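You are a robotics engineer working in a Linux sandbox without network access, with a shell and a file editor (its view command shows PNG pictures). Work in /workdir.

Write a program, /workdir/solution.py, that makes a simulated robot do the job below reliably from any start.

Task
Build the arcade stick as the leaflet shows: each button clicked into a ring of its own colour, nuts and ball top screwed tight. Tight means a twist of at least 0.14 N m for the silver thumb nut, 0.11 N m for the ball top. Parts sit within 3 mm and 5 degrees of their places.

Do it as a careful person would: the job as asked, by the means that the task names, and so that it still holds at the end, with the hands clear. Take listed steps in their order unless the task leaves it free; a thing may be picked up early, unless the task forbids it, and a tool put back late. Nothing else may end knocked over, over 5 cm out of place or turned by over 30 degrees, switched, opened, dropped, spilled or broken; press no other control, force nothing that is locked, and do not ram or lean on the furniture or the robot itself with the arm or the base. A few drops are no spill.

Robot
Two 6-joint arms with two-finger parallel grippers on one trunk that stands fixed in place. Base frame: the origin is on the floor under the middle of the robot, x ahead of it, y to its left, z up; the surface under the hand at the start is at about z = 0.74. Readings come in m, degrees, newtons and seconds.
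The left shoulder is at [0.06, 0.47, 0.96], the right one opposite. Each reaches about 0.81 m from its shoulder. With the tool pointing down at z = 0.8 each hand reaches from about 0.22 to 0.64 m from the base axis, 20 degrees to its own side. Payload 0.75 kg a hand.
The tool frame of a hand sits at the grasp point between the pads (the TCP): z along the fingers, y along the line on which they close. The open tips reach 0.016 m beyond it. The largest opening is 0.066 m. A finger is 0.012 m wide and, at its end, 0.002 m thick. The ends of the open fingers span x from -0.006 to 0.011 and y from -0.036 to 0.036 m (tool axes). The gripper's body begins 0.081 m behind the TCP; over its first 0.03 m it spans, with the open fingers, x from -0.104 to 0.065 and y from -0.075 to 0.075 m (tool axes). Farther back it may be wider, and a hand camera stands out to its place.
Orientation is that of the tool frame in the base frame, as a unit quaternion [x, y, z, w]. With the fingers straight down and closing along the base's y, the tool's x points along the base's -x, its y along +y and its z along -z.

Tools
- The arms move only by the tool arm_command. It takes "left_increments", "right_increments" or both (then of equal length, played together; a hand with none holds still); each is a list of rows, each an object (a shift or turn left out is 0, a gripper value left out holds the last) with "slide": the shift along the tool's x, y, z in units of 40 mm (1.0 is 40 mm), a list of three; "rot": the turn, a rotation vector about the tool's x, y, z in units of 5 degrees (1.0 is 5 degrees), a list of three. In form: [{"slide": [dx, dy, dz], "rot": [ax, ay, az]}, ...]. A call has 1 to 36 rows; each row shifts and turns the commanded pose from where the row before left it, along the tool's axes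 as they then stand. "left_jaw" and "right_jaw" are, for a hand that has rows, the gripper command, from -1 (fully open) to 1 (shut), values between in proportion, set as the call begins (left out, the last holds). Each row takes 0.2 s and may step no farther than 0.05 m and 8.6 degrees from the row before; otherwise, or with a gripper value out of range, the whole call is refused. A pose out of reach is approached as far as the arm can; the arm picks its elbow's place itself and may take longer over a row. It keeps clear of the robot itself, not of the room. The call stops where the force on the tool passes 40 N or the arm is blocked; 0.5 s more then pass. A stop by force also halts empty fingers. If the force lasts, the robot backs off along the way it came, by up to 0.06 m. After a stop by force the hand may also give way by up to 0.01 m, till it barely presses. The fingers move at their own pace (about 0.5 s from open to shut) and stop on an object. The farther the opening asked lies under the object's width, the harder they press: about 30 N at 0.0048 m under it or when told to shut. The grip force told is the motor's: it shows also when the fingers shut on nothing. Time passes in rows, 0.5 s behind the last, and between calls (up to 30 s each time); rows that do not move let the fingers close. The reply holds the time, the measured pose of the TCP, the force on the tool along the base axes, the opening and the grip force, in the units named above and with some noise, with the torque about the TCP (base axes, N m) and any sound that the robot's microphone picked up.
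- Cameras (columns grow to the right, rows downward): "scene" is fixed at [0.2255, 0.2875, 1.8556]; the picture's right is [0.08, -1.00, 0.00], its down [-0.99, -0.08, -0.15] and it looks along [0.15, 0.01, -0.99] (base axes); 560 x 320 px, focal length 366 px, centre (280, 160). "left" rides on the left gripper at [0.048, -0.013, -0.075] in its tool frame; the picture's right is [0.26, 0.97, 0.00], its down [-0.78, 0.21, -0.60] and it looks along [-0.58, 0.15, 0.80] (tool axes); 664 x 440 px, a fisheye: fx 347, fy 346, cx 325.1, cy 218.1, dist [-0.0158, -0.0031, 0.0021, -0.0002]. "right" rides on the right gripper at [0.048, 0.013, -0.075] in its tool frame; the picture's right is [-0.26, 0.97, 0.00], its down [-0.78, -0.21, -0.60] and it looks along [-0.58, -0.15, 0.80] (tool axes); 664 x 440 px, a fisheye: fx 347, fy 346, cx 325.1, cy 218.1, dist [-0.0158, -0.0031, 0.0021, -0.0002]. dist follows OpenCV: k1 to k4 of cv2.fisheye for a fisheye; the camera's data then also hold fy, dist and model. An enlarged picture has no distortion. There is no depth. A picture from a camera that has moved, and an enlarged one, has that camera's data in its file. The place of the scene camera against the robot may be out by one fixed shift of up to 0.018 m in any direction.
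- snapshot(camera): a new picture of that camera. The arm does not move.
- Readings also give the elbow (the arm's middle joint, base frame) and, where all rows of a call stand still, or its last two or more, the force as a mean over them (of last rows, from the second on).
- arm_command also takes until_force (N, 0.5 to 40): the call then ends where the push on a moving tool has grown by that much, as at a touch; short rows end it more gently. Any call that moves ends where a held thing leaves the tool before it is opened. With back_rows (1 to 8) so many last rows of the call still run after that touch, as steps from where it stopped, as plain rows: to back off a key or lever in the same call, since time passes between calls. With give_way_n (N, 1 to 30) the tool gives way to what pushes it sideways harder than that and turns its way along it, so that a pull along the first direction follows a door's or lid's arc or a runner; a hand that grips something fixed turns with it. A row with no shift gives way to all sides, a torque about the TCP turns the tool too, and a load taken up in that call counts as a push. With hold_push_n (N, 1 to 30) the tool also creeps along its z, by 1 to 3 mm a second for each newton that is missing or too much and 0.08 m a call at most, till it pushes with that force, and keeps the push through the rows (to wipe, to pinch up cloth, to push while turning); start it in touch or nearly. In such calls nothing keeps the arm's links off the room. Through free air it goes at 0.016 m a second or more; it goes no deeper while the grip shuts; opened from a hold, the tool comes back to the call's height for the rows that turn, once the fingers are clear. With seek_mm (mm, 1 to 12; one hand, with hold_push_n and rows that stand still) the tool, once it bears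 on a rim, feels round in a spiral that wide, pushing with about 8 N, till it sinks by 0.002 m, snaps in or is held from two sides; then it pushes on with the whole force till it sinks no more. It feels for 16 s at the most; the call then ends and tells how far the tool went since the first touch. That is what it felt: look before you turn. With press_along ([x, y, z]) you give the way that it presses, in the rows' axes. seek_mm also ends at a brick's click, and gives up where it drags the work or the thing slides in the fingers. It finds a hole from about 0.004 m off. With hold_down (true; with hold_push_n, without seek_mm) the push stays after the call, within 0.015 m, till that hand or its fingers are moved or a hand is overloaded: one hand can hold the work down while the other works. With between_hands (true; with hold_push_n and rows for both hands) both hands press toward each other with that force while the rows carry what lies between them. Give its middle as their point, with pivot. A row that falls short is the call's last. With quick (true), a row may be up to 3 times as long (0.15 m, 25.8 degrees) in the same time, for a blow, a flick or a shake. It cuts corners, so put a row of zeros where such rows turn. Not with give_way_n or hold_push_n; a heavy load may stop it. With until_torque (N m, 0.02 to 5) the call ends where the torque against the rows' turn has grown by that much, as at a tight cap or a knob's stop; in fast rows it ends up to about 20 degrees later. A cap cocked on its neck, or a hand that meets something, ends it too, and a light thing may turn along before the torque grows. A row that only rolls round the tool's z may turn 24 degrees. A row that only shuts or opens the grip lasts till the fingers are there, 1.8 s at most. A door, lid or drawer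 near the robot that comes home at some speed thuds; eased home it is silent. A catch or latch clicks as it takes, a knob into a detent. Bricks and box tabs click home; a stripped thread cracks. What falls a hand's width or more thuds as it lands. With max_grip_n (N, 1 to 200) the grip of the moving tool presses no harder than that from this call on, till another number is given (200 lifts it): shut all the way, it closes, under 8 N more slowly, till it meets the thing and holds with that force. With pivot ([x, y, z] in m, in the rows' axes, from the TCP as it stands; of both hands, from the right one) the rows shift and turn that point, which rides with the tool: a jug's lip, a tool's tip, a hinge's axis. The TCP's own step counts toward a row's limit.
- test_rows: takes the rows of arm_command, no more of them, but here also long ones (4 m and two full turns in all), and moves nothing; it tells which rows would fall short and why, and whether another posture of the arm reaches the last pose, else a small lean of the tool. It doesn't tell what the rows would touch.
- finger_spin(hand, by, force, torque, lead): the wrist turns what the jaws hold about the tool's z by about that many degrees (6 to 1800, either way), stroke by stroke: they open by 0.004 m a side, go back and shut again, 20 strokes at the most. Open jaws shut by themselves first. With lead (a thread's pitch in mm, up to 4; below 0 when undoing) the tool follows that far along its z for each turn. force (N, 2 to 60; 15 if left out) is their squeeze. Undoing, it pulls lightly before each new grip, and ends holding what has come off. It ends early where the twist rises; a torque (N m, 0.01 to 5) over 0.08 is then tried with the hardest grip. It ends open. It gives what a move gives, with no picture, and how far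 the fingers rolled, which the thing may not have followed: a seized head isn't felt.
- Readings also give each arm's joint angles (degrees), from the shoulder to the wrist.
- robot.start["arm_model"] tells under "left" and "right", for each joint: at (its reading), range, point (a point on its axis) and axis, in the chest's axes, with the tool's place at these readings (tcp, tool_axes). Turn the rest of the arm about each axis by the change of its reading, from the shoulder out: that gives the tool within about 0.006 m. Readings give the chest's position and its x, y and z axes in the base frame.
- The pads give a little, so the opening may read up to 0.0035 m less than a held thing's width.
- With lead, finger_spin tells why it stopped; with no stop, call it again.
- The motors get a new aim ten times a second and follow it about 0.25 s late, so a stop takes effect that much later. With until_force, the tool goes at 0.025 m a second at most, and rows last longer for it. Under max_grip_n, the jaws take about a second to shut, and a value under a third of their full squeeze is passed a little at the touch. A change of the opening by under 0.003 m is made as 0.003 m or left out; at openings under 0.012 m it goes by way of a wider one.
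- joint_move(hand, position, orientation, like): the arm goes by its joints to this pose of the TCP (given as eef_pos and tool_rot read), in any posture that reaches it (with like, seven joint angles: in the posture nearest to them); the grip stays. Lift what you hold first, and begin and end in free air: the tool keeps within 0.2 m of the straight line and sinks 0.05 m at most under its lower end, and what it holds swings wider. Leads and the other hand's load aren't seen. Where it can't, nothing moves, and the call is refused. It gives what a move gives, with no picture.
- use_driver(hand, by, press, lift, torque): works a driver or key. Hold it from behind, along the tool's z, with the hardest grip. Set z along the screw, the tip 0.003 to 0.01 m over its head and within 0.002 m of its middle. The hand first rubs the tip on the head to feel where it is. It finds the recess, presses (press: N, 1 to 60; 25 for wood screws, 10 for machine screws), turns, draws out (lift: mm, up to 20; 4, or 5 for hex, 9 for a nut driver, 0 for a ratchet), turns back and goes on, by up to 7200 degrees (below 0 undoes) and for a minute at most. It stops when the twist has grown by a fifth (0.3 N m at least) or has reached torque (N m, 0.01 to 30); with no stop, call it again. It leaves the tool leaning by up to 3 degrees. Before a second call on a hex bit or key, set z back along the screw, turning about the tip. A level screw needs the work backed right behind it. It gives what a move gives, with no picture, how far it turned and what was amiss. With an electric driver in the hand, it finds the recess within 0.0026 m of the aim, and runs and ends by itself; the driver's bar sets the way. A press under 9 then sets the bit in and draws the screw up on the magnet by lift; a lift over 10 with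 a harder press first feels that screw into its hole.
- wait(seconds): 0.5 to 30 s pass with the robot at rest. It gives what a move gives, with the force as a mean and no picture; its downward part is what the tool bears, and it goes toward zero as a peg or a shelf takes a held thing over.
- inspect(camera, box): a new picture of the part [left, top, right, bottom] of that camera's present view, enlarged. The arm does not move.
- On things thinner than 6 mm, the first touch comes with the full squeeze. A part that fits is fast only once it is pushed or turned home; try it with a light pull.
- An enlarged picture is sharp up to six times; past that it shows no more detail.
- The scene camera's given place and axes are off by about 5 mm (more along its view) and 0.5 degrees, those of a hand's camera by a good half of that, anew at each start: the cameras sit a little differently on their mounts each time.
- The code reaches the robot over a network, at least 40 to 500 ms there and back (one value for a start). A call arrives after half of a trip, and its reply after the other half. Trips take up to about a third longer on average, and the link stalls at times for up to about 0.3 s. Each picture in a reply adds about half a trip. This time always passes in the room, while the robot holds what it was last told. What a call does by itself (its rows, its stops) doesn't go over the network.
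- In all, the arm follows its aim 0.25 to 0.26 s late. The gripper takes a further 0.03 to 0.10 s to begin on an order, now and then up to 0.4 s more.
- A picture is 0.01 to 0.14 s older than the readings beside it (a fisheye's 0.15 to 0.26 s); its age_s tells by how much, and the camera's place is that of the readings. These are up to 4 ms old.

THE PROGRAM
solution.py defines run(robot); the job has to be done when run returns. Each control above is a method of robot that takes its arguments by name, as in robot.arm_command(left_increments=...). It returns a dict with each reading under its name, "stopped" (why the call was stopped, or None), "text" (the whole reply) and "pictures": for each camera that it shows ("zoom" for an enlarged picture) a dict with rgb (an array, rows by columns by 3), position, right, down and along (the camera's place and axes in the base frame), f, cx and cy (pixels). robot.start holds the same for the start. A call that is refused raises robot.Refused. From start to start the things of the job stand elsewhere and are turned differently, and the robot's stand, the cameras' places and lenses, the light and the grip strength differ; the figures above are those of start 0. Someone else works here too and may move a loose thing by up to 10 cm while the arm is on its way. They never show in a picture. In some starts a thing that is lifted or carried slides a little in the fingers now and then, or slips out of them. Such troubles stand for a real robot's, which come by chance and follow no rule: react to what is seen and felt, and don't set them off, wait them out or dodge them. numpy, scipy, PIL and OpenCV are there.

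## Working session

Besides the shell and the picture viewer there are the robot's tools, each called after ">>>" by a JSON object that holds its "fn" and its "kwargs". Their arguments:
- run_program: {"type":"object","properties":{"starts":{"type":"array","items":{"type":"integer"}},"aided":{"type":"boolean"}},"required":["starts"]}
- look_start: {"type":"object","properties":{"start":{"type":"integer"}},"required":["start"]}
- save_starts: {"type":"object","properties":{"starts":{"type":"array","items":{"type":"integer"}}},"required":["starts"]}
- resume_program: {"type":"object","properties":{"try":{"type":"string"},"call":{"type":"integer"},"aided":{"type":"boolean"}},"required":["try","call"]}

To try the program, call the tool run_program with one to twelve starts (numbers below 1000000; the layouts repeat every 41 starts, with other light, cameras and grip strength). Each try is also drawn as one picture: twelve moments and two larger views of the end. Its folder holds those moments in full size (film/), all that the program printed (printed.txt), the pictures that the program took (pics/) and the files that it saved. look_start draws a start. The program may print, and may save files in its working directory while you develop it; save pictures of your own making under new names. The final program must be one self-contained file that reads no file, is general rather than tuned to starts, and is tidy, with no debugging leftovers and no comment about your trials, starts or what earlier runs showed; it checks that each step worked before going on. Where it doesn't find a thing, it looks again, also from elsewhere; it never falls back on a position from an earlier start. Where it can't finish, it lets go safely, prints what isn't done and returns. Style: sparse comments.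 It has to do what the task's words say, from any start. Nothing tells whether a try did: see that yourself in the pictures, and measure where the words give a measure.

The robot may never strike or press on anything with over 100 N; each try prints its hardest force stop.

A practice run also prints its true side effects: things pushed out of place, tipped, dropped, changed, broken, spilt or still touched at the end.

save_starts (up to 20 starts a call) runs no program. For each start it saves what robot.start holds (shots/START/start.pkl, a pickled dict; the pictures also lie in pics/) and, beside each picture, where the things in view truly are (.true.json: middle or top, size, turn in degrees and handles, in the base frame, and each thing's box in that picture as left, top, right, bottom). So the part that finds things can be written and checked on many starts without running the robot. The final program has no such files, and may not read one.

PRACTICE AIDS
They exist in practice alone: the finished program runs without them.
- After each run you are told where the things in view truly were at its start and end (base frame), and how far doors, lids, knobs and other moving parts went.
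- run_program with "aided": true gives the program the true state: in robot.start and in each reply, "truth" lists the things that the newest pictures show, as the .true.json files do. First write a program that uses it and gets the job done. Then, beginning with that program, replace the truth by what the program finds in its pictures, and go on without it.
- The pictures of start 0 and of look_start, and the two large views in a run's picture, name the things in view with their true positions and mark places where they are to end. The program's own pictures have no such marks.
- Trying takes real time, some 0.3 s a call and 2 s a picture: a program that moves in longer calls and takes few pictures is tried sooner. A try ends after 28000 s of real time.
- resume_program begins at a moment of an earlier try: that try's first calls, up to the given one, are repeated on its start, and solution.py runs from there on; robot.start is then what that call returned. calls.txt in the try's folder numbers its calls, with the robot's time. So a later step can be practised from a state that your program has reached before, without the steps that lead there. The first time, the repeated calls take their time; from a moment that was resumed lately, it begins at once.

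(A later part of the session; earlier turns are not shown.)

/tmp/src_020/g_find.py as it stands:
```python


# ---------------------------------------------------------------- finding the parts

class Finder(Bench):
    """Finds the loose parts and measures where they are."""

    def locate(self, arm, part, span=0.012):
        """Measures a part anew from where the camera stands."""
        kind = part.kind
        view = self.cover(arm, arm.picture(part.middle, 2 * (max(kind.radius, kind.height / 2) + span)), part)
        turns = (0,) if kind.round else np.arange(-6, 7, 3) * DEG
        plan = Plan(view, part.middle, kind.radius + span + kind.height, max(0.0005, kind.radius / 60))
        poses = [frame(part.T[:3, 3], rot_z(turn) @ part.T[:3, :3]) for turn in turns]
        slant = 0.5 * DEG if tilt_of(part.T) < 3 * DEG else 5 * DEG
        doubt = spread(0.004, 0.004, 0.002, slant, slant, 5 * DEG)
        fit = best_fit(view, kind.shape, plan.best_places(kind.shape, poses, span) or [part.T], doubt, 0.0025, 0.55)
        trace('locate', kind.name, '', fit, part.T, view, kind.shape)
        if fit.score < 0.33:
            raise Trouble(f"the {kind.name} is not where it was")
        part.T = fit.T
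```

```bash
cd /workdir; cat src/e_arm.py src/f_bench.py
```

```text
# ---------------------------------------------------------------- the arms

_, SHOULDER, ELBOW, _, BEND, ROLL = np.eye(6)
WRIST = np.array([0, 0, 0, 1, 1, 1])


class Trouble(Exception):
    """A step that did not work out."""


class Arm:
    """Moves one arm in true coordinates, making up for the droop and the friction of its joints."""

    DROOP = np.array([0, 0.17, 0.13, 0.1, 0.3, 0]) * DEG
    FRICTION = np.array([0.1, 0.06, 0.3, 0.11, 0.1, 0.12]) * DEG
    LOAD_FRICTION = np.array([0, 0.08, 0, 0, 0, 0]) * DEG
    OPEN = 0.066

    def __init__(self, robot, hand):
        self.robot, self.hand = robot, hand
        self.chain = Chain(robot.start, hand)
        self.lens = robot.start["pictures"][hand]
        self.geometry = Geometry(self.chain, inv(tool_frame(robot.start, hand)) @ camera_frame(self.lens))
        self.parked = False
        self.held = self.grasp = self.grip = self.pressed = None
        self.slack, self.borne, self.heard, self.mat_tints = np.zeros(6), 0.0, "", []
        self.note(robot.start)

    def note(self, reply):
        self.reply, self.stopped = reply, reply.get("stopped")
        self.q = self.chain.read(reply)
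        self.width = reply[self.hand + "_gripper_width"]
        self.lift = reply[self.hand + "_wrist_force"][2]
        self.twist = -float(tool_frame(reply, self.hand)[:3, 2] @ reply[self.hand + "_ft_torque"])
        self.heard += reply.get("heard") or ""

    @property
    def load(self):
        return self.held.kind.mass if self.held else 0.0

    @property
    def T(self):
        return self.geometry.tool(self.q, self.load)

    @property
    def empty(self):
        """Whether the fingers have closed on what they should be holding."""
        return self.width < self.grasp.width - 0.006

    @property
    def aim(self):
        return self.q if self.pressed is None else self.pressed

    def strain(self, q, load):
        """By how many N m the shoulder's load is above what it lifts with ease."""
        return self.chain.gravity(q, load)[1] - 11.0

    def body(self, opening=0.0):
        """Points on the hand and on what it holds, in the tool's axes."""
        points = hand_points(max(self.width, opening))
        return np.vstack([points, apply(self.grip, self.held.kind.points)]) if self.held else points

    def joints(self, T):
        q = self.geometry.joints(T, self.load)
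        if q is None:
            raise Trouble("a pose is out of reach")
        return q

    def spare_reach(self, T):
        wrist = T[..., :3, 3] - self.chain.hand * T[..., :3, 2]
        span = norm(self.chain.upper) + self.chain.fore
        return span - np.linalg.norm(wrist - apply(self.geometry.base, self.chain.shoulder), axis=-1)

    def within_reach(self, T):
        """T, drawn toward the shoulder as far as it has to be."""
        inward = unit((self.chain.shoulder - T[:3, 3]) * [1, 1, 0])
        return frame(T[:3, 3] + 1.3 * max(0.0, 0.004 - self.spare_reach(T)) * inward, T[:3, :3])

    def motors(self, q, load):
        return q - self.DROOP * self.chain.gravity(q, load)

    def play(self, q):
        return self.FRICTION + self.LOAD_FRICTION * np.abs(self.chain.gravity(q, self.load))

    def lose_track(self):
        self.slack, self.pressed, self.borne = np.zeros(6), None, self.load

    def send(self, rows, opening=None, **options):
        if opening is not None:
            options[self.hand + "_jaw"] = float(np.clip(1 - 2 * opening / self.OPEN, -1, 1))
        for first in range(0, len(rows), 36):
            self.note(self.robot.arm_command(**{self.hand + "_increments": rows[first:first + 36]}, **options))
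            if self.stopped:
                self.lose_track()
                return False
        return True

    def follow(self, way, rest=0, push=None, ease=False, **options):
        """Sends a row for each of the joint readings on the way; False if the call was stopped.

        With a `push` in newtons the way's end stays the aim, reached or not, and the hand bears down that much
        more. With `ease` the joints end in the middle of their play."""
        motors = self.motors(self.aim, self.borne)
        rows, aim = [], self.chain.forward(motors + self.play(motors) * self.slack)
        limit = 2.9 if options.get("quick") else 0.97
        loads = np.linspace(self.borne, self.load - (push or 0) / 9.81, len(way) + 1)[1:]
        for q, load in zip(way, loads if push else np.full(len(way), self.load)):
            motors, before = self.motors(q, load), motors
            self.slack = np.clip(self.slack + (motors - before) / (0.03 * DEG), -1, 1) * (not ease)
            step = gap(self.chain.forward(motors + self.play(motors) * self.slack), aim)
            parts = int(max(norm(step[:3]) / 0.05, norm(step[3:]) / (8.6 * DEG)) / limit) + 1
            for _ in range(parts):
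                R, aim = aim[:3, :3], nudged(aim, step / parts)
                rows.append({"slide": (step[:3] @ R / parts / 0.04).tolist(),
                             "rot": (step[3:] @ R / parts / (5 * DEG)).tolist()})
        self.pressed, self.borne, self.parked = None if push is None else way[-1], loads[-1], False
        return self.send(rows + [{"slide": [0, 0, 0]}] * rest, **options)

    def way(self, poses, stride=0.02, turn=8 * DEG, q=None):
        """Joint readings from here through the poses, with a soft start and a halt at each."""
        way, q = [], self.q if q is None else q
        for T in poses:
            goal = self.joints(T)
            step = gap(self.chain.forward(goal), self.chain.forward(q))
            size = max(norm(step[:3]) / stride, norm(step[3:]) / turn, abs(goal[5] - q[5]) / turn)
            shares = np.r_[0.4, np.ones(int(size)), 0.4].cumsum() if size > 0.4 else np.ones(1)
            way += self.chain.between(q, goal, shares / shares[-1])[:-1] + [goal] * (1 + (size > 1))
            q = goal
        return way

    def go(self, *poses, stride=0.02, **options):
        if not self.follow(self.way(poses, stride), **options):
            raise Trouble(f"the {self.hand} arm was stopped: {self.stopped}")

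    def glide(self, q, rows, **options):
        return self.follow(list(np.linspace(self.aim, q, rows + 1)[1:]), **options)

    def set_fingers(self, opening, **options):
        self.send([{"slide": [0, 0, 0]}] * 3, opening, **options)

    def slopes(self, point):
        """How a point on the tool shifts and how the tool turns about the vertical with each joint."""
        return self.chain.jacobian(self.geometry.true_joints(self.q, self.load), point)[[0, 1, 2, 5]]

    def fine_step(self, point, miss):
        """The change of the shoulder's pitch and of the wrist that makes up for a small miss."""
        step, joints = np.zeros(6), [1, 3, 4, 5]
        step[joints] = np.linalg.solve(self.slopes(point)[:, joints], miss[[0, 1, 2, 5]])
        return step * (np.abs(step) > 0.08 * DEG)

    def settle(self, T, ride, across, along, radius=0.0):
        """Brings a frame that rides with the tool to T; the last bit is left to the joints that stick least."""
        for _ in range(6):
            now = self.T @ ride
            miss = gap(T, now)
            if abs(miss[2]) > 0.008 or norm(miss[:2]) > 0.004 or norm(miss[3:5]) * max(radius, 0.07) > 0.002:
                self.go(T @ inv(ride), stride=0.012)
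            elif abs(miss[2]) > along:
                self.follow([self.q + self.fine_step(now[:3, 3], miss)])
            elif norm(miss[:2]) + abs(miss[5]) * radius > across:
                self.follow([self.q + 0.85 * self.fine_step(now[:3, 3], miss * [1, 1, 0, 0, 0, 1]) * WRIST])
            else:
                return True
        return False

    def line_up(self, T, ride, across, radius):
        """Sets the wrist so that the shoulder alone can lower a frame to T; by how much it will miss."""
        for left in range(4, -1, -1):
            now = self.T @ ride
            miss, drop = gap(T, now), self.slopes(now[:3, 3])[:, 1]
            rest = miss[[0, 1, 2, 5]] - drop * miss[2] / drop[2]
            if not left or norm(rest[:2]) + abs(rest[3]) * radius < across:
                return -rest[:2]
            self.follow([self.q + 0.85 * self.fine_step(now[:3, 3], miss) * WRIST])

    def shoulder_step(self, height):
        return SHOULDER * height / self.slopes(self.T[:3, 3])[2, 1]

    def dip(self, depth):
        """Lowers the aim by the shoulder alone."""
        return self.glide(self.aim + self.shoulder_step(-depth), 2, push=0)

    def rise(self, height):
        """Stops pressing and lifts the tool by the shoulder alone."""
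        return self.follow([np.where(SHOULDER, self.q, self.aim) + self.shoulder_step(height)])

    @property
    def roll(self):
        """The last joint's angle, clockwise as seen from the wrist."""
        return self.chain.side * self.aim[5]

    def stance(self, point, spare=0.006):
        """The most upright way in which the tool gets to a point."""
        outward = point - self.chain.shoulder
        for lean in np.arange(0, 50, 1.5) * DEG:
            R = rot_z(np.arctan2(outward[1], outward[0])) @ rot_y(-lean) @ DOWN
            if self.spare_reach(backed(frame(point, R), 0.01)) > spare:
                break
        return R

    def turn(self, angle, **options):
        """Rolls the hand by its last joint alone."""
        goal = self.aim + ROLL * self.chain.side * angle
        return self.glide(goal, int(abs(angle) / (22 * DEG)) + 1, quick=True, **options)

    def press(self, T, push, stride=0.004):
        """Goes to T or as near as it can get, and bears down."""
        way = self.way([T], stride, q=self.pressed)
        return self.follow(way + way[-1:] * int(1 + push / 8), 1, push)

    def relax(self):
        self.follow([self.q], ease=True)

    def picture(self, point=None, size=0.0):
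        """A view from the hand's camera: all of it, or an enlarged square round a point."""
        camera = self.T @ self.geometry.mount
        if point is None:
            reply = self.robot.snapshot(camera=self.hand)
        else:
            reply = self.robot.inspect(camera=self.hand, box=View(self.lens, camera).box_round(point, size))
        self.heard += reply.get("heard") or ""
        view = View(reply["pictures"][self.hand if point is None else "zoom"], camera)
        view.posture = self.q, self.load
        return view

    def tints(self, rgb):
        """Tints in this hand's pictures, against the mat's."""
        return tint(rgb) - np.median(self.mat_tints, 0)


# ---------------------------------------------------------------- the bench

class Part:
    """A part as last seen; once it is built in, `seat` is its place in the case's axes."""

    def __init__(self, kind, T, colour=None):
        self.kind, self.T, self.colour, self.seat = kind, T, colour, None

    @property
    def middle(self):
        return apply(self.T, self.kind.height / 2 * UP)


class Terrain:
    """Heights over the bench, with every solid grown sideways by a margin."""

    CELL, CORNER, SIZE = 0.002, np.array([-0.2, -1.1]), (650, 1100)

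    def __init__(self, solids, ground, margin):
        heights = np.full(self.SIZE, ground, np.float32)
        for corners in sorted(solids, key=lambda corners: corners[:, 2].max()):
            outline = cv2.convexHull(self.cells(corners)[:, ::-1].copy())
            cv2.fillConvexPoly(heights, outline, max(ground, float(corners[:, 2].max())))
        span = 2 * round(margin / self.CELL) + 1
        self.heights = cv2.dilate(heights, cv2.getStructuringElement(cv2.MORPH_ELLIPSE, (span, span)))

    @classmethod
    def cells(cls, points):
        return np.round((points[..., :2] - cls.CORNER) / cls.CELL).astype(np.int32)

    @classmethod
    def index(cls, points):
        return tuple(np.moveaxis(np.clip(cls.cells(points), 0, np.array(cls.SIZE) - 1), -1, 0))

    def clearance(self, points):
        return float((points[:, 2] - self.heights[self.index(points)]).min())


class Bench:
    """Both arms, their calibration, the things around them, and safe ways between those."""

    TABLE, MAT = 0.745, 0.008
    # The side wall, the back wall and the leaflet's stand, in the case's axes.
    KEEP_OUT = [grid((-1, 1), (0.625, 1.5), [1]), grid((0.59, 1), (-1.5, 1.5), [1])] + [
        grid((0.23 + 0.6 * z, 0.6), (-0.3, 0.14), [z + 0.025]) for z in np.arange(0, 0.3, 0.025)]

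    def __init__(self, robot):
        self.robot = robot
        self.arms = [Arm(robot, hand) for hand in HANDS]
        self.calibration = Calibration(arm.geometry for arm in self.arms)
        self.case = self.site = None
        self.parts = []

    @property
    def ground(self):
        return self.case.T[2, 3] - 0.002 if self.case else self.TABLE

    @property
    def lid(self):
        """The panel, once it lies on the case."""
        return next((part for part in self.parts if part.kind is PANEL and part.seat is not None), None)

    def loose(self, kind=None, colour=None):
        held = [arm.held for arm in self.arms]
        return [part for part in self.parts if part.seat is None and part not in held
                and kind in (None, part.kind) and colour in (None, part.colour)]

    def things(self, without=None):
        held = [arm.held for arm in self.arms]
        things = [(part.kind.shape, part.T) for part in self.parts if part is not without and part not in held]
        return things + ([(CASE, self.case.T)] if self.case and without is not self.case else [])

    def terrain(self, margin, without=None, ground=None, trunk=0.152):
        solids = [apply(T, solid.corners) for shape, T in self.things(without) for solid in shape.solids]
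        solids += [apply(self.site, corners) for corners in self.KEEP_OUT] if self.case else []
        return Terrain(solids + [grid((-0.2, trunk), (-0.55, 0.55), [1.2])], ground or self.ground, margin)

    def travel(self, arm, T, opening=None, headroom=0.012):
        """Up as far as needed, across, and down to T."""
        for other in self.arms:
            if other is not arm and not other.parked and T is not None:
                self.travel(other, None)
        home = frame([0.275, arm.chain.shoulder[1] * (0.95 if arm.hand == "left" else 0.8), 1.0], DOWN)
        goal, start = home if T is None else T, arm.T
        body, terrain = arm.body(opening or 0), self.terrain(headroom, trunk=0.115)
        if norm(gap(goal, start)[:2]) > 0.03:
            tallest = LEVER.height if self.loose(LEVER) and not arm.held else BALL.height
            terrain.heights = np.maximum(terrain.heights, self.ground + tallest)
        floor = min(start[2, 3], goal[2, 3]) if self.case else 1.0
        for via, height in itertools.product(([], [home]), floor + np.arange(0, 0.3, 0.012)):
            poses = [arm.within_reach(lifted(P, max(0.0, height - P[2, 3]))) for P in (start, *via, goal)]
            if any(arm.geometry.joints(P) is None for P in poses[1:]):
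                continue
            if arm.geometry.joints(poses[0]) is None:
                poses = poses[1:]
            across = arm.way(poses[1:], 0.012, 6 * DEG, arm.joints(poses[0])) or [arm.joints(poses[0])]
            if all(terrain.clearance(apply(arm.geometry.tool(q), body)) > headroom for q in across):
                break
        else:
            raise Trouble("no free way")
        ends = [P for P, near in ((poses[0], start), (poses[-1], goal)) if norm(gap(P, near)) > 0.001]
        poses = [P for P in poses if any(P is end for end in ends) or not (P is poses[0] or P is poses[-1])] + [goal]
        heavy = arm.load > 0.15
        stride, turn = (0.02, 8 * DEG) if heavy else (0.03, 14 * DEG) if arm.held else (0.05, 18 * DEG)
        if not arm.follow(arm.way(poses, stride, turn), 1, opening=opening, quick=not heavy):
            raise Trouble(f"the {arm.hand} arm was stopped on its way: {arm.stopped}")
        arm.parked = T is None

    def viewpoints(self, arm, point, distance):
        """Poses from which the camera sees a point between the fingers, with the sight line's lean and the joints."""
        sight = DOWN @ unit([-0.45, -0.12 * arm.chain.side, 0.88])
        terrain, body = self.terrain(0.04), hand_points(arm.OPEN)[::3]
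        outward = unit((point - arm.chain.shoulder) * [1, 1, 0])
        leans = [(0, 0)] + list(itertools.product((15, 30, 45, 60), (0, -45, 45, -100, 100, 180)))
        for (lean, side), turn in itertools.product(np.array(leans) * DEG, np.arange(0, 360, 20) * DEG):
            along = np.sin(lean) * rot_z(side) @ outward - np.cos(lean) * UP
            R = swing(-UP, along) @ rot_z(turn) @ swing(sight, -UP) @ DOWN
            T = frame(point - along * distance / np.cos(lean) ** 0.7 - R @ arm.geometry.mount[:3, 3], R)
            if R[2, 2] < -0.6 and T[0, 3] > 0.22 and arm.chain.side * T[1, 3] < 0.1:
                q = arm.geometry.joints(T, spare=0.015)
                if q is not None and abs(q[3]) < 55 * DEG and terrain.clearance(apply(T, body)) > 0.04:
                    yield T, lean, q

    def look_at(self, arm, point, distance):
        """Takes the camera to a near view of a point from well above."""
        options = list(self.viewpoints(arm, point, distance))
        if options:
            self.travel(arm, min(options, key=lambda o: 4 * o[1] + np.abs(o[2] - arm.q).max())[0], arm.OPEN)
        return bool(options)

    def nearer_arm(self, point):
        return min(self.arms, key=lambda arm: norm(point - arm.chain.shoulder))

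    def cover(self, arm, view, without=None):
        """Brings a view up to date with the calibration and with what may hide a thing in it."""
        tool = arm.geometry.tool(*view.posture)
        view.T, view.blockers = tool @ arm.geometry.mount, [(fingers(arm.width, 0.7), tool)] + self.things(without)
        if arm.held and arm.held is not without:
            view.blockers.append((arm.held.kind.shape, tool @ arm.grip))
        return view

    @staticmethod
    def seek(view, shape, guess, span, turns=(0,), grain=0.002):
        """The best fit of a shape within `span` of a guess."""
        extent = np.abs(shape.samples[:, :2]).max()
        plan = Plan(view, guess[:3, 3] + UP * shape.samples[:, 2].mean(), span + 1.3 * extent, grain)
        poses = [frame(guess[:3, 3], rot_z(turn) @ guess[:3, :3]) for turn in turns]
        doubt = spread(0.02, 0.02, 0.015, 4 * DEG, 4 * DEG, 6 * DEG)
        return best_fit(view, shape, plan.best_places(shape, poses, span) or [guess], doubt, 4 * grain, 0.6, 20)

    def sight(self, arm, view):
        """Fits the case in a view and improves the calibration by it."""
        self.cover(arm, view, self.case)
        doubt = self.calibration.doubt(arm.geometry, view.posture, self.case.T[:3, 3], self.case)
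        span = 3 * np.sqrt(np.trace(doubt[:3, :3])) + 0.2 * np.sqrt(doubt[5, 5])
        if span > 0.015:
            fit = self.seek(view, CASE, self.case.T, min(span + 0.01, 0.08), np.arange(-9, 10, 3) * DEG)
        else:
            fit = best_fit(view, CASE, [self.case.T], 4 * doubt, max(span / 2, 0.002), 0.6)
        trace('sight', arm.hand, 'span %.0f' % (span * 1e3), fit, self.case.T, view, CASE)
        good = fit.score > 0.42 and fit.count > 200
        if good:
            self.calibration.add(arm.geometry, view, fit, self.case)
            self.site = self.case.T
            beside = apply(fit.T, grid((-0.125, -0.11, 0.11), np.linspace(-0.13, 0.13, 9), [0]))
            arm.mat_tints += list(tint(view.sample(view.project(beside[view.sees(beside)]), 2)))
        return good

    def track_case(self, arm, view, T=None, doubt=None, span=0.015):
        """Where a view shows the case, given where it is expected, and the doubt that is left."""
        T = self.case.T if T is None else T
        doubt = spread(1.5 * MM, 1.5 * MM, 1.2 * MM, 0.2 * DEG, 0.2 * DEG, 0.4 * DEG) if doubt is None else doubt
        shape = LID if self.lid else CASE
        fit = best_fit(self.cover(arm, view, self.lid or self.case), shape, [T], doubt, 0.004, 0.55)
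        if fit.count > 60 and fit.score < 0.42:
            turns = np.arange(-4, 4.1, 2 * min(1, 0.015 / span)) * DEG * span / 0.015
            fit = max(fit, self.seek(view, shape, T, span, turns), key=lambda fit: fit.score)
        trace('track', arm.hand, '', fit, T, view, shape)
        if fit.count > 150 and fit.score < 0.3:
            raise Trouble("the case is not where it was")
        if fit.count < 60 or fit.score < 0.42:
            return T, doubt
        self.case.T = frame([*fit.T[:2, 3], self.case.T[2, 3]], rot_z(yaw_of(fit.T)))
        for part in self.parts:
            part.T = part.T if part.seat is None else self.case.T @ part.seat
        return fit.T, np.linalg.inv(np.linalg.inv(doubt) + fit.information) + 2 * Calibration.FLOOR

    def sight_fingers(self, arm):
        view = arm.picture()
        fit = fit_shape(view, fingers(arm.width), arm.T, spread(*[4 * MM] * 3, *[0.3 * DEG] * 3), 0.005)
        trace('fingers', arm.hand, '', fit, arm.T)
        if fit.score > 0.6:
            self.calibration.add(arm.geometry, view, fit)
        return self.cover(arm, view)

    def find_case(self):
        arm = self.arms[0]
        for y, height in ((0.22, 0.42), (0.1, 0.36), (0.33, 0.36), (0.0, 0.42)):
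            middle = np.array([0.44, y, self.TABLE])
            self.look_at(arm, middle, height)
            view = self.sight_fingers(arm)
            rough = self.seek(view, CASE, frame(middle), 0.25, np.arange(-12, 13, 4) * DEG, 0.003)
            trace('rough', '', '', rough, frame(middle), view, CASE)
            view = self.cover(arm, arm.picture(rough.T[:3, 3], 0.36))
            fit = self.seek(view, CASE, rough.T, 0.02, np.arange(-4, 5, 2) * DEG)
            trace('case', '', '', fit, frame(middle), view, CASE)
            if fit.score > 0.5 and fit.count > 250:
                level = frame([*fit.T[:2, 3], self.TABLE], rot_z(yaw_of(fit.T)))
                self.case = Landmark(level, spread(0.05, 0.05, 0.01, 0.05 * DEG, 0.05 * DEG, 10 * DEG))
                self.calibration.add(arm.geometry, view, fit, self.case)
                self.site = self.case.T
                return
        raise Trouble("the case was not found")

    def calibrate(self, arm):
        """Looks at the case from the poses that tell the most about the arm's errors."""
        sighted, tried = 0, []
        for _ in range(14):
            middle = self.case.T[:3, 3] + 0.02 * UP
            options = [o for distance in (0.26, 0.31, 0.36) for o in self.viewpoints(arm, middle, distance)
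                       if all(np.abs(o[2] - q).max() > 12 * DEG for q in tried)]

            def worth(option):
                doubt = self.calibration.doubt(arm.geometry, (option[2], 0.0), middle, self.case)
                news = np.linalg.slogdet(doubt)[1] if sighted else 0.0
                return news - 3 * option[1] - 0.3 * np.abs(option[2] - arm.q).max() + 3 * abs(option[0][1, 0])

            if not options:
                break
            T, _, q = max(options, key=worth)
            tried.append(q)
            self.travel(arm, T, arm.OPEN)
            if sighted < 2:
                self.sight_fingers(arm)
            sighted += self.sight(arm, arm.picture(middle, 0.3))
            if sighted == 7:
                break
        if sighted < 4:
            raise Trouble(f"the {arm.hand} arm could not be calibrated")
```

```bash
cd /workdir; cat src/c_models.py src/g_find.py
```

```text
# ---------------------------------------------------------------- the hand and the parts (mm)

FINGER_TIP = [(8.6, 0, 16), (-1.35, 0, 16), (8.6, 2, 16), (-1.35, 2, 16)]
FINGER_WAIST = [(15.8, 3.6, -20), (-14.2, 3.6, -20), (15.8, 17.8, -20), (-14.2, 17.8, -20)]
FINGER_BASE = [(x, y, z) for x, z in ((16, -20), (-15, -20), (28, -33), (32, -45), (30, -81), (-30, -81))
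               for y in (4 - z / 20, 28)]


def fingers(width, grow=0.0):
    """The two fingers at an opening, in the tool's axes."""
    shape = Shape(pitch=1.0, skin=0.15 - grow)
    for side in (-1, 1):
        def at(points):
            return (np.array(points, float) + (0, width / MM / 2, 0)) * (1, side, 1)
        shape.solids += [Hull(at(FINGER_TIP + FINGER_WAIST)), Hull(at(FINGER_BASE))]
        near, far, outer, far_base, outer_base = at(FINGER_TIP[:3] + [(-21.3, 5.56, -40), FINGER_WAIST[2]])
        shape.line(near, far, (0, -side, 0), -1).line(far, far_base, (0, -side, 0), -1)
        shape.line(outer, outer_base, (1, 0, 1), -1)
    return shape


@functools.lru_cache(maxsize=64)
def hand_points(width):
    """Points all over the fingers and the near side of the hand, in the tool's axes."""
    parts = [grid(range(-104, 66, 12), range(-75, 76, 15), [-81]), grid(range(42, 91, 12), range(-36, 37, 12), [-58]),
             grid([-140, 90], range(-40, 41, 20), [-150])]
    for z in (16, 12, 8, 3, -3, -10, -17, -25, -33, -42, -52, -65):
        back, front, inner, outer = (np.interp(-z, (-16, 20, 45, 81), values) for values in (
            (-1.4, -14.2, -23, -30), (8.6, 15.8, 32, 32), (0, 3.6, 6, 8), (2, 17.8, 28, 42)))
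        across = np.linspace(inner, outer, 3) + width / MM / 2
        parts.append(grid(np.linspace(back, front, 5), np.r_[across, -across], [z]))
    return np.vstack(parts) * MM


RIM, FLOOR, PANEL_TOP = 50, 4, 54
STUDS = [(-66, 116), (66, 116), (-66, -116), (66, -116)]
SHAFT, WEIGHT_SEAT, BOARD_SEAT = (0, 78), (-33, -40), (34, -40)
RINGS = [(15, 16), (-27, 16), (25, -22), (-17, -22), (25, -60), (-17, -60), (19, -98), (-23, -98)]


def rib(shape, a, b, inward, top, thickness, bevel):
    """A white rib on the case's floor, from the line a-b of its inner face."""
    a, b, inward = (np.array([*v, 0.0]) for v in (a, b, inward))
    profile = [inward * u + UP * z for u, z in
               ((0, top - bevel), (-thickness, top), (-bevel, top), (0, FLOOR), (-thickness, FLOOR))]
    shape.solids.append(Hull([end + corner for end in (a, b) for corner in profile]))
    shape.line(a + profile[0], b + profile[0], inward, 1).line(a + profile[1], b + profile[1], -inward, 1)


def case_shape():
    shape = Shape(pitch=2.5).rect((-80, 80), (-130, 130), RIM).rect((-77, 77), (-127, 127), RIM)
    (px, py), (wx, wy), (bx, by) = SHAFT, WEIGHT_SEAT, BOARD_SEAT
    for s in (-1, 1):
        shape.block((s * 80, s * 77), (-130, 130), (0, RIM)).block((-80, 80), (s * 130, s * 127), (0, RIM))
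        rib(shape, (px + s * 26.4, py - 26.4), (px + s * 26.4, py + 26.4), (-s, 0), 16, 4.2, 2.1)
        rib(shape, (px - 26.4, py + s * 26.4), (px + 26.4, py + s * 26.4), (0, -s), 16, 4.2, 2.1)
        rib(shape, (wx - 17.6, wy + s * 55.6), (wx + 17.6, wy + s * 55.6), (0, -s), 9.8, 3.2, 1.6)
        rib(shape, (bx + s * 12, by - 20), (bx + s * 12, by + 20), (-s, 0), 7.7, 3, 0)
        shape.circle(5, 7.7, (bx, by + s * 33), 1)
        for t in (-1, 1):
            rib(shape, (wx + s * 17.6, wy + t * 20), (wx + s * 17.6, wy + t * 55.6), (-s, 0), 9.8, 3.2, 1.6)
            shape.line((s * 80, t * 130, 2), (s * 80, t * 130, RIM))
    for at in STUDS:
        shape.cylinder(3, (RIM, 65), at, rims=())
        shape.solids.append(Hull([(*(r[:2] * 7 + at), z) for r in ring(8) for z in (FLOOR, RIM)]))
    return shape


def panel_shape(bottom=0):
    top, outline = bottom + 4, ((-80, 80), (-130, 130))
    shape = Shape(pitch=2.5).rect(*outline, top, 1).rect(*outline, bottom)
    for at in RINGS:
        shape.circle(18.5, top, at, -1).circle(15.8, top, at, 1)
    for at in STUDS:
        shape.circle(3.3, top, at, -1)
    return shape.circle(10, top, SHAFT, -1).block(*outline, (bottom, top))


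def board_shape():
    shape = Shape(1).box((-40, 40), (-19, 19), (0, 1.6)).box((-22, 22), (-7, 7), (1.6, 14.6))
    return shape.rect((-19, 19), (-3, 3), 14.6, -1).circle(2.7, 1.6, (-33, 0)).circle(2.7, 1.6, (33, 0))


def lever_shape():
    shape = Shape(1).box((-26, 26), (-26, 26), (0, 32)).cylinder(11, (32, 42))
    return shape.cylinder(4.5, (42, 85), rims=(1,)).cylinder(3, (85, 93), rims=())


def nut_shape():
    shape = Shape(0.6).cylinder(7, (0.5, 4.3), rims=()).cylinder(6.5, (0, 0.5), rims=(0,)).cylinder(10.8, (4.3, 14))
    return shape.circle(3.85, 0, polarity=-1).circle(3.85, 14, polarity=-1).knurl(10.8, (4.8, 13.5), 24)


def button_shape():
    shape = Shape(0.8).circle(12.5, 0).cylinder(14.6, (2.5, 20.1), rims=(0,), rounded=True)
    shape.cylinder(16.5, (20.1, 23.4), rounded=True).cylinder(12.1, (23.4, 29), rims=(1,), rounded=True)
    shape.solids.append(Hull(np.vstack([ring(24) * 12.5, ring(24) * 14.6 + 2.5 * UP, ring(12) * 8 + 29.5 * UP])))
    return shape


class Grasp:
    """The tool's frame T in a part's axes, from where the pads touch, how far the tips go past that and the width
    between them (mm), the way the fingers close, and the tool's pitch about that line and slant to it (degrees).
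    A part that rights itself when let go may be set down askew by `tip`, which keeps the hand off the ground."""

    def __init__(self, touch, depth, width, pitch, slant=0, heading=0.0, off_axis=2.5, drawback=0, askew=0):
        self.width, self.pad = width * MM, np.array([off_axis, 0, 16 - depth]) * MM
        self.touch = np.array(touch) * MM + UP * self.width * abs(np.sin(slant * DEG)) / 4
        R = rot_z(heading * DEG) @ rot([slant * DEG, 0, 0]) @ rot_y(pitch * DEG) @ DOWN
        self.T, self.slanted = frame(self.touch - R @ self.pad, R), slant != 0
        askew = np.clip(abs(pitch) - 25, 0, askew)
        self.tip = frame(self.touch, rot_y(-np.sign(pitch) * askew * DEG)) @ frame(-self.touch)
        self.drawback = drawback + self.slanted + askew / 30


def grasps(touch, depth, width, pitches=range(-50, 51, 10), slants=(0,), **options):
    return [Grasp(touch, depth, width, pitch, slant, **options) for pitch in pitches for slant in slants]


class Kind:
    """A sort of part: its grasps, makeshift ones that only serve to move it, its colours (None for grey), in how many
    turns it looks alike, the tilts in degrees at which it may have come to rest, the heights of stands that it may lie
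    on, and the share of its edges that a fit has to find."""

    def __init__(self, name, shape, proper, makeshift=(), colours=(None,), turns=24, tilts=(), stands=(), passing=0.36,
                 mass=0.0):
        self.name, self.shape, self.grasps, self.makeshift = name, shape, proper, list(makeshift)
        self.colours, self.tilts, self.stands, self.passing = colours, tilts, stands, passing
        self.mass, self.round = mass, turns > 4
        self.turns = np.array([frame(R=rot_z(2 * np.pi * k / turns)) for k in range(turns)])
        self.corners = np.vstack([solid.corners for solid in shape.solids])
        self.points = np.vstack([self.corners, shape.samples[::2, :3]])
        self.radius, self.height = np.hypot(*self.corners.T[:2]).max(), self.corners[:, 2].max()
        self.girth = self.corners[:, :2].max(0).min()
        self.reach = 0.0 if self.round else 0.7 * self.radius

    def alike(self, T):
        """The poses in which it looks as in T; a round part has a level y axis in the first."""
        if self.round and tilt_of(T) > 3 * DEG:
            T = frame(T[:3, 3], rot_z(np.arctan2(T[1, 2], T[0, 2])) @ rot_y(tilt_of(T)))
        return T @ self.turns

    def resting(self, spot, R):
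        """Its pose when it is turned by R and lies on a spot."""
        middle = R @ UP * min(self.height / 2, 0.016)
        return frame(spot - [*middle[:2], (self.corners @ R[2]).min()], R)


CASE, LID = case_shape(), panel_shape(RIM)
CASE_BLOCK = Shape().block((-82, 82), (-132, 132), (0, PANEL_TOP))
EASEL = Shape()
EASEL.solids.append(Hull([(x, y, z) for x, z in ((232, 0), (410, 300), (600, 300), (600, 0)) for y in (-310, 150)]))
ASLANT, ALL_ROUND, STEEP = (-30, -15, 0, 15, 30), range(-135, 136, 15), range(-30, 31, 5)
PANEL = Kind("panel", panel_shape(), grasps((-1, -3, 2), 8, 22, heading=-40.1), turns=1, mass=0.2)
BOARD = Kind("board", board_shape(), grasps((0, 0, 10), 4.5, 14),
             grasps((0, 0, 10), 4.5, 14, ASLANT, (-32, -24, -16, -8, 8, 16, 24, 32)), ["green"], 2, [13])
WEIGHT = Kind("weight", Shape(1.5).box((-55, 55), (-17, 17), (0, 16)), grasps((0, 0, 10), 4, 34),
              grasps((0, 0, 10), 4, 34, ASLANT, (-19, -13, -7, 7, 13, 19)), turns=2, tilts=[8], mass=0.47)
LEVER = Kind("lever unit", lever_shape(), grasps((0, 0, 23), 6, 52),
             grasps((0, 0, 25), 5, 52, ASLANT, (-8, 8)) + grasps((0, 0, 18), 8, 52, ALL_ROUND, askew=22),
             turns=4, tilts=[10, 90], mass=0.1)
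NUT = Kind("nut", nut_shape(), grasps((0, 0, 9), 5, 21.2, STEEP, off_axis=0), grasps((0, 0, 9), 4, 21.2, ALL_ROUND, askew=22),
           tilts=[20, 50, 70, 90, 130, 180], passing=0.26)
BUTTON = Kind("button", button_shape(), grasps((0, 0, 21.7), 6, 33), grasps((0, 0, 21.7), 6, 33, ALL_ROUND, askew=22),
              ["red", "yellow", "green", "blue"], tilts=[18, 50, 84, 115, 180])
WASHER = Kind("washer", Shape(0.8).cylinder(20, (0, 3)).circle(5.4, 3),
              grasps((0, 0, 1.5), 4.5, 40) + grasps((0, 0, 1.5), 1.5, 40, (-5, 0, 5), drawback=4),
              tilts=[15], stands=[0.012])
SLEEVE = Kind("sleeve", Shape(0.5).cylinder(7.53, (0, 29)).circle(5.7, 29), grasps((0, 0, 19), 6, 14.8),
              grasps((0, 0, 14.5), 3.5, 14.8, ALL_ROUND, askew=12), ["orange"], tilts=[70, 90])
BALL = Kind("ball top", Shape(0.8).ball(17.5, 16), grasps((0, 0, 16), 8, 35, off_axis=1.5), colours=["red"])
COUNTS = {PANEL: 1, BOARD: 1, WEIGHT: 1, LEVER: 1, NUT: 4, BUTTON: 8, WASHER: 1, SLEEVE: 1, BALL: 1}


# ---------------------------------------------------------------- finding the parts

def grown(mask, cells):
    return ndimage.binary_dilation(mask, iterations=cells)


def oddities(tints, seen):
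    """Where neither the mat nor the table shows."""
    red, blue = np.moveaxis(tints, -1, 0)
    odd = ((red > 0.105) | (red < -0.22) | (blue > 0.17)) & seen
    return ndimage.binary_fill_holes(odd | ndimage.binary_closing(odd, iterations=2))


class Finder(Bench):
    """Finds the loose parts, keeps their list up to date, and maps the heights of the bare mat and table."""

    def __init__(self, robot):
        super().__init__(robot)
        self.levels = np.full(Terrain.SIZE, np.nan, np.float32)
        self.strangers = []

    def missing(self):
        return [kind for kind, count in COUNTS.items() if sum(part.kind is kind for part in self.parts) < count]

    def on_bench(self, points):
        x, y, _ = np.moveaxis(apply(inv(self.site), points), -1, 0)
        return (x > -0.2) & (x < np.where((y > -0.31) & (y < 0.15), 0.228, 0.37)) & (np.abs(y) < 0.6)

    def on_case(self, point):
        return bool(np.all(np.abs(apply(inv(self.case.T), point)[:2]) < (0.08, 0.13)))

    def level_at(self, spot):
        """The height of the bare ground that is nearest to a spot."""
        for radius in np.arange(0.01, 0.08, 0.004):
            levels = self.levels[Terrain.index(spot + radius * ring(24))]
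            if np.isfinite(levels).sum() > 12:
                return np.nanmedian(levels)
        return self.ground

    def notice(self, arm, sure=None):
        """Takes a picture, forgets parts that are gone from it and adds those that are new; the view."""
        view = self.cover(arm, arm.picture())
        loose = [part for part in self.loose() if part.kind is not PANEL]
        view.blockers = [(fingers(arm.width, 1.5), arm.T), (CASE_BLOCK, self.case.T), (EASEL, self.site)] + [
            (part.kind.shape, part.T) for part in self.parts if part not in loose]
        height = view.eye[2] - self.ground
        plan = Plan(view, view.eye - UP * (height - 0.008), 1.2 * height, 0.0015)
        seen = plan.seen & self.on_bench(plan.points) & (unit(view.eye - plan.points)[..., 2] > 0.62)
        tints = arm.tints(plan.rgb)
        odd = oddities(tints, seen)
        self.map_ground(plan, seen, odd, tints[..., 1] < -0.14)
        known = np.zeros_like(odd)
        for part in loose:
            patch = plan.silhouette(part.kind.shape, part.T)
            if part is not sure and patch.sum() > 40 and seen[patch].mean() > 0.6 and odd[patch & seen].mean() < 0.35:
                trace('gone', part.kind.name, part.middle)
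                self.parts.remove(part)
            else:
                known |= patch
        self.sort_out(arm, plan, seen, odd & ~grown(known, 3))
        return view

    def map_ground(self, plan, seen, odd, table):
        light = np.clip(40 * np.log(plan.rgb.sum(-1) + 24), 0, 255).astype(np.uint8)
        busy = grown(odd | (light < cv2.medianBlur(light, 15) - 12), 1)[seen]
        level, eye = self.ground - self.MAT * table[seen], plan.view.eye
        rays = plan.points[seen] - eye
        self.levels[Terrain.index(eye + rays * ((level - eye[2]) / rays[:, 2])[:, None])] = np.where(busy, np.nan, level)

    def sort_out(self, arm, plan, seen, odd):
        """Goes through the patches that no known part accounts for, the thickest first."""
        for _ in range(30):
            depth = ndimage.distance_transform_edt(odd) * plan.grain
            girth, peak = depth.max(), np.unravel_index(depth.argmax(), depth.shape)
            if girth < 0.0055:
                return
            cores = ndimage.label(depth > 0.7 * girth)[0]
            core = cores == cores[peak]
            patch = (ndimage.distance_transform_edt(~core) * plan.grain < girth) & odd
            spot, odd = plan.points[core].mean(0), odd & ~grown(patch, 2)
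            colour = colour_name(arm.tints(plan.rgb[patch]))
            dark = plan.rgb[patch].mean() < 0.5 * np.median(plan.rgb[grown(patch, 8) & ~patch].mean(-1))
            kinds = [kind for kind in COUNTS if (colour in kind.colours or colour is None and kind in (BOARD, SLEEVE))
                     and 0.62 < girth / kind.girth < 1.65 and not (kind is NUT and dark)
                     and sum(part.kind is kind and part.seat is not None for part in self.parts) < COUNTS[kind]]
            hidden = 1 - seen[grown(patch, 2) & ~patch].mean()
            tries = sum(norm(spot - other) < 0.01 for other in self.strangers)
            if not kinds or hidden > (0.9 if PANEL in kinds else 0.35) or tries > (hidden < 0.15) * 2:
                continue
            ground = np.r_[spot[:2], self.level_at(spot)]
            part = self.find_panel(arm, plan.view, ground) if PANEL in kinds else self.identify(arm, kinds, ground)
            trace('patch', ground.round(3), 'girth %.1f' % (girth * 1e3), colour, 'dark' * int(dark), 'hidden %.2f' % hidden, '->', part and part.kind.name)
            if part:
                self.register(part)
                odd &= ~grown(plan.silhouette(part.kind.shape, part.T), 3)
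            else:
                self.strangers.append(spot)

    def register(self, part):
        stale = [other for other in self.loose(part.kind)
                 if COUNTS[part.kind] == 1 or norm(other.middle - part.middle) < 1.5 * part.kind.girth]
        self.parts = [other for other in self.parts if other not in stale] + [part]

    def find_panel(self, arm, view, spot):
        if PANEL in self.missing():
            guess = frame([*spot[:2], self.ground + 0.02])
            fit = self.seek(self.cover(arm, view), PANEL.shape, guess, 0.11, np.arange(0, 360, 5) * DEG, 0.003)
            trace('panel', '', '', fit, guess, view, PANEL.shape)
            if fit.score > 0.5 and fit.count > 350:
                return Part(PANEL, frame(fit.T[:3, 3], rot_z(yaw_of(fit.T))) if tilt_of(fit.T) < 3 * DEG else fit.T)

    def identify(self, arm, kinds, spot, span=0.014):
        """The part that a closer look at a spot shows, if it is of one of the kinds."""
        extent = max(max(kind.radius, kind.height / 2) for kind in kinds)
        view = self.cover(arm, arm.picture(spot + 0.01 * UP, 2 * (extent + span)))
        plan, best = Plan(view, spot + 0.01 * UP, 2 * extent + span, 0.001), (0.0, None)
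        tints = arm.tints(plan.rgb)
        odd = oddities(tints, plan.seen)
        for tipped, kind in itertools.product((False, True), kinds):
            if tipped and (best[0] > 0.17 or not kind.tilts):
                continue
            fit = self.fit_resting(view, kind, spot, span, tipped)
            outline = plan.silhouette(kind.shape, fit.T)
            inside, beside = outline & plan.seen, grown(outline, 5) & ~grown(outline, 2) & plan.seen
            whole = fit.count > 0.6 * len(kind.shape.outline(apply(inv(fit.T), view.eye)))
            if not (whole and inside.any() and beside.any()) or tipped and kind.round and tilt_of(fit.T) < 11 * DEG:
                continue
            filled = 0.55 if self.on_case(spot) else odd[inside].mean() - odd[beside].mean()
            merit = fit.score - kind.passing - 0.04 * tipped - 0.5 * max(0.0, 0.55 - filled)
            colour = colour_name(tints[inside])
            trace('  ident', kind.name, 'tilt %.0f filled %.2f merit %.2f %s' % (tilt_of(fit.T) / DEG, filled, merit, colour), fit, frame(spot, fit.T[:3, :3]), view, kind.shape)
            if merit > best[0] and colour in kind.colours:
                best = merit, Part(kind, fit.T, colour)
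        return best[1]

    def fit_resting(self, view, kind, spot, span, tipped):
        """The best fit of a part that stands, or else lies, within `span` of a spot."""
        span += 0.4 * kind.reach
        plan = Plan(view, spot + 0.01 * UP, span + 1.3 * max(kind.radius, kind.height), kind.shape.pitch * 0.7 * MM)
        if tipped:
            headings = np.arange(0, 360, 15 if kind.round else 8) * DEG
            groups = [[kind.resting(spot, rot_z(heading) @ rot([tilt * DEG, 0, 0]))
                       for heading in headings[:1 if tilt == 180 else None]] for tilt in kind.tilts]
        else:
            spins = [0] if kind.round else np.arange(0, 360 / len(kind.turns), 5) * DEG
            levels = [spot[2]] if self.on_case(spot) else self.ground + np.array([0, -self.MAT, *kind.stands])
            groups = [[kind.resting(np.r_[spot[:2], level], rot_z(spin)) for spin in spins] for level in levels]
        starts = [T for poses in groups for T in plan.best_places(kind.shape, poses, span) or poses[:1]]
        slant = (10 if tipped else 0.5) * DEG
        return best_fit(view, kind.shape, starts, spread(0.005, 0.005, 0.004, slant, slant, 10 * DEG), 0.003, 0.55, 3)

    def survey(self, enough, near, distance):
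        """Looks over the bench from a point outward, till it has seen enough."""
        spots = apply(self.site, grid(np.arange(-0.18, 0.36, 0.04), np.arange(-0.56, 0.57, 0.04), [0]))
        spots, self.strangers = spots[self.on_bench(spots)], []
        while not enough():
            spots = spots[self.terrain(0.002).heights[Terrain.index(spots)] < self.ground + 0.02]
            if not len(spots):
                break
            apart = np.linalg.norm(spots[:, None] - spots, axis=-1)
            x, y, _ = np.abs(apply(inv(self.site), spots)).T
            worth = (apart < 0.35 * distance) @ np.where((x < 0.2) & (y < 0.46), 1, 0.15)
            best = np.argmax(np.log(worth) - np.linalg.norm((spots - near)[:, :2], axis=1) / 0.2)
            near, done = spots[best], apart[best] < 0.045
            arm = self.nearer_arm(near)
            if self.look_at(arm, near, distance):
                view = self.notice(arm)
                clear = np.mean([view.sees(spots + 0.035 * side) for side in ring(8)], 0) > 0.7
                done |= clear & view.sees(spots) & (unit(view.eye - spots)[:, 2] > 0.72)
            trace('survey', arm.hand, apply(inv(self.site), near).round(2), 'left', (~done).sum(), [k.name for k in self.missing()])
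            spots = spots[~done]

    def search_case(self, kind, near):
        """Looks for a part that has fallen into the case or onto the panel."""
        level = PANEL_TOP if self.lid else FLOOR
        spots = apply(self.case.T, grid((-52, 0, 52), (-104, -52, 0, 52, 104), [level]) * MM)
        for spot in sorted(spots, key=lambda spot: norm(spot - near)):
            arm = self.nearer_arm(spot)
            part = self.look_at(arm, spot, 0.22) and self.identify(arm, [kind], spot, 0.036)
            if part and all(other.kind is not kind or norm(other.middle - part.middle) > kind.girth
                            for other in self.parts):
                return self.register(part)

    def measure(self, arm, part, slant=0.5 * DEG, span=0.012):
        """Fits a part anew from where the camera stands."""
        kind = part.kind
        view = self.cover(arm, arm.picture(part.middle, 2 * (max(kind.radius, kind.height / 2) + span)), part)
        turns = (0,) if kind.round else np.arange(-6, 7, 3) * DEG
        plan = Plan(view, part.middle, kind.radius + span + kind.height, kind.shape.pitch * 0.7 * MM)
        poses = [frame(part.T[:3, 3], rot_z(turn) @ part.T[:3, :3]) for turn in turns]
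        slant = slant if tilt_of(part.T) < 3 * DEG else 5 * DEG
        doubt = spread(0.004, 0.004, 0.003, slant, slant, 5 * DEG)
        fit = best_fit(view, kind.shape, plan.best_places(kind.shape, poses, span) + [part.T], doubt, 0.0025, 0.55)
        trace('measure', kind.name, '', fit, part.T, view, kind.shape)
        return fit

    def confirm(self, arm, part):
        """Brings a part's place, and what lies round it, up to date from a hand that hovers over it."""
        fit = self.measure(arm, part)
        if fit.score < part.kind.passing:
            self.parts.remove(part)
            self.strangers = []
            self.notice(arm)
            raise Trouble(f"the {part.kind.name} is not where it was")
        part.T = fit.T
        self.notice(arm, part)
        if part not in self.parts:
            raise Trouble(f"the {part.kind.name} shows in two places")
```

```bash
cd /workdir; cat dev/mock.py; cat /tmp/dbg.py; ls runs | tail -15
```

```text
"""Kinematic stand-in for the robot with blind fits, to catch slips in the code before a real try."""
import sys,pickle,numpy as np,os
from scipy.spatial.transform import Rotation
exec(compile(open('/workdir/solution.py').read(),'solution.py','exec'))
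class Mock:
    Refused=RuntimeError
    def __init__(s,n):
        s.start=pickle.load(open(f'/workdir/runs/011_start{n}/start.pkl','rb')); s.T={h:tool_frame(s.start,h) for h in HANDS}; s.M={h:inv(s.T[h])@camera_frame(s.start['pictures'][h]) for h in HANDS}; s.t=0; s.w={h:.066 for h in HANDS}
    def reply(s):
        r={k:v for k,v in s.start.items() if k not in('pictures','arm_model')}; r.update(stopped=None,text='',time=s.t)
        for h in HANDS: r[h+'_eef_pos']=s.T[h][:3,3].tolist(); r[h+'_tool_rot']=Rotation.from_matrix(s.T[h][:3,:3]).as_quat().tolist(); r[h+'_gripper_width']=s.w[h]; r[h+'_joint angles']=np.insert(Chain(s.start,h).inverse(s.T[h])/DEG,2,0).tolist()
        return r
    def arm_command(s,**k):
        s.t+=.6
        for h in HANDS:
            if h+'_jaw' in k: s.w[h]=(1-k[h+'_jaw'])*.033 or WIDTH[0]
            for w in k.get(h+'_increments',[]): s.T[h]=s.T[h]@frame(np.array(w.get('slide',[0,0,0]))*.04,rot(np.array(w.get('rot',[0,0,0]))*5*DEG)); s.t+=.2
        return s.reply()
    def snapshot(s,camera,key=None):
        p=dict(s.start['pictures'][camera])
        if camera in HANDS: C=s.T[camera]@s.M[camera]; p.update(position=C[:3,3],right=C[:3,0],down=C[:3,1],along=C[:3,2])
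        return {'pictures':{key or camera:p},'text':''}
    def inspect(s,camera,box): return s.snapshot(camera,'zoom')
    def __getattr__(s,n): return lambda **k: s.reply()
m=Mock(int(sys.argv[1])); WIDTH=[.02]
PC=np.array([t['centre'] for t in m.start['truth'] if t['name']=='button panel'][0])+[.035,-.3,-.022]
def fit_shape(view,shape,T,cov,reach,prior=None): return Fit(T,np.diag([1e8]*3+[1e6]*3),.9,300)
def best_fit(view,shape,starts,*a): return fit_shape(view,shape,starts[0],0,0)
Plan.best_places=lambda s,shape,poses,span,count=3:[frame(PC) if shape is CASE else poses[len(poses)//2]]
if "Handler" in globals(): _take=Handler.take
def take(s,arm,part,g): WIDTH[0]=g.width-.001; return _take(s,arm,part,g)
if "Handler" in globals(): Handler.take=take
if "Handler" in globals(): Handler.sink=lambda s,arm,pose,level,free:(arm.go(pose@inv(arm.grip)),0.)[1]
Arm.LOAD_FRICTION=Arm.LOAD_FRICTION*0; Arm.FRICTION=Arm.FRICTION*1e-3; Arm.DROOP=Arm.DROOP*0
def survey(s,enough,near,distance):
    if not s.parts:
        s.parts=true_parts(m.start['truth'],s.site[:3,3]-PC); s.levels[:]=s.ground
        for p in s.parts:
            if p.tilt>10: p.T=p.kind.resting(np.r_[p.middle[:2],s.ground-.008],rot_z(1.)@rot_y(p.tilt*DEG))
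        for k,c in ((BUTTON,'blue'),(BUTTON,'blue'),(BUTTON,'green'),(BUTTON,'green'),(BUTTON,'red'),(BUTTON,'red'),(BUTTON,'yellow'),(BALL,'red'),(SLEEVE,None),(NUT,None),(WASHER,None)):
            if len(s.loose(k,c))<min(COUNTS[k],2) or k is NUT and len(s.loose(k))<4: s.parts.append(Part(k,frame(apply(s.site,[-.13+.05*(len(s.parts)%5),-.47,-.002])),c))
Finder.survey=survey; Finder.notice=lambda s,arm,sure=None:None
def rings(s):
    for p,c in zip(s.places[8:16],'red red yellow yellow green green blue blue'.split()): p.colour=c
Builder.read_rings=rings
_st=Builder.stroke
def stroke(s,arm,place,end): return _st(s,arm,place,end) or place.turned>1800*DEG
Builder.stroke=stroke
_sc=Builder.screw
def screw(s,place): WIDTH[0]=place.kind.grasps[0].width-.001; _sc(s,place)
Builder.screw=screw
_r=Mock.reply
Mock.reply=lambda s:dict(_r(s),heard='snap' if s.w['left']<.0125 or s.w['right']<.0125 else '')
checkpoint=lambda *a:None
os.makedirs('/tmp/m'+sys.argv[1],exist_ok=True); os.chdir('/tmp/m'+sys.argv[1]); run(m)
src=open('/workdir/dev/mock.py').read().replace("os.chdir('/tmp'); run(m)",'''
_nm=Builder.next_move
def nm(s,part,goal,rise,fussy):
    try: return _nm(s,part,goal,rise,fussy)
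    except Trouble:
        k=part.kind; t=s.terrains(part); ch=list(itertools.product(s.arms,k.grasps+k.makeshift))
        print(tilt_of(part.T)/DEG,part.T[:3,3],s.costs(k,ch,part.T,t).round(1),s.costs(k,ch,goal,t,rise).round(1),len(s.resting_places(part)),file=sys.stderr); os._exit(0)
Builder.next_move=nm
os.chdir('/tmp'); run(m)''')
exec(src)
020_start12
020_start8
021_start1
022_start1
022_start12
022_start13
022_start14
022_start15
022_start18
022_start19
022_start2
022_start5
022_start6
022_start7
022_start8
```

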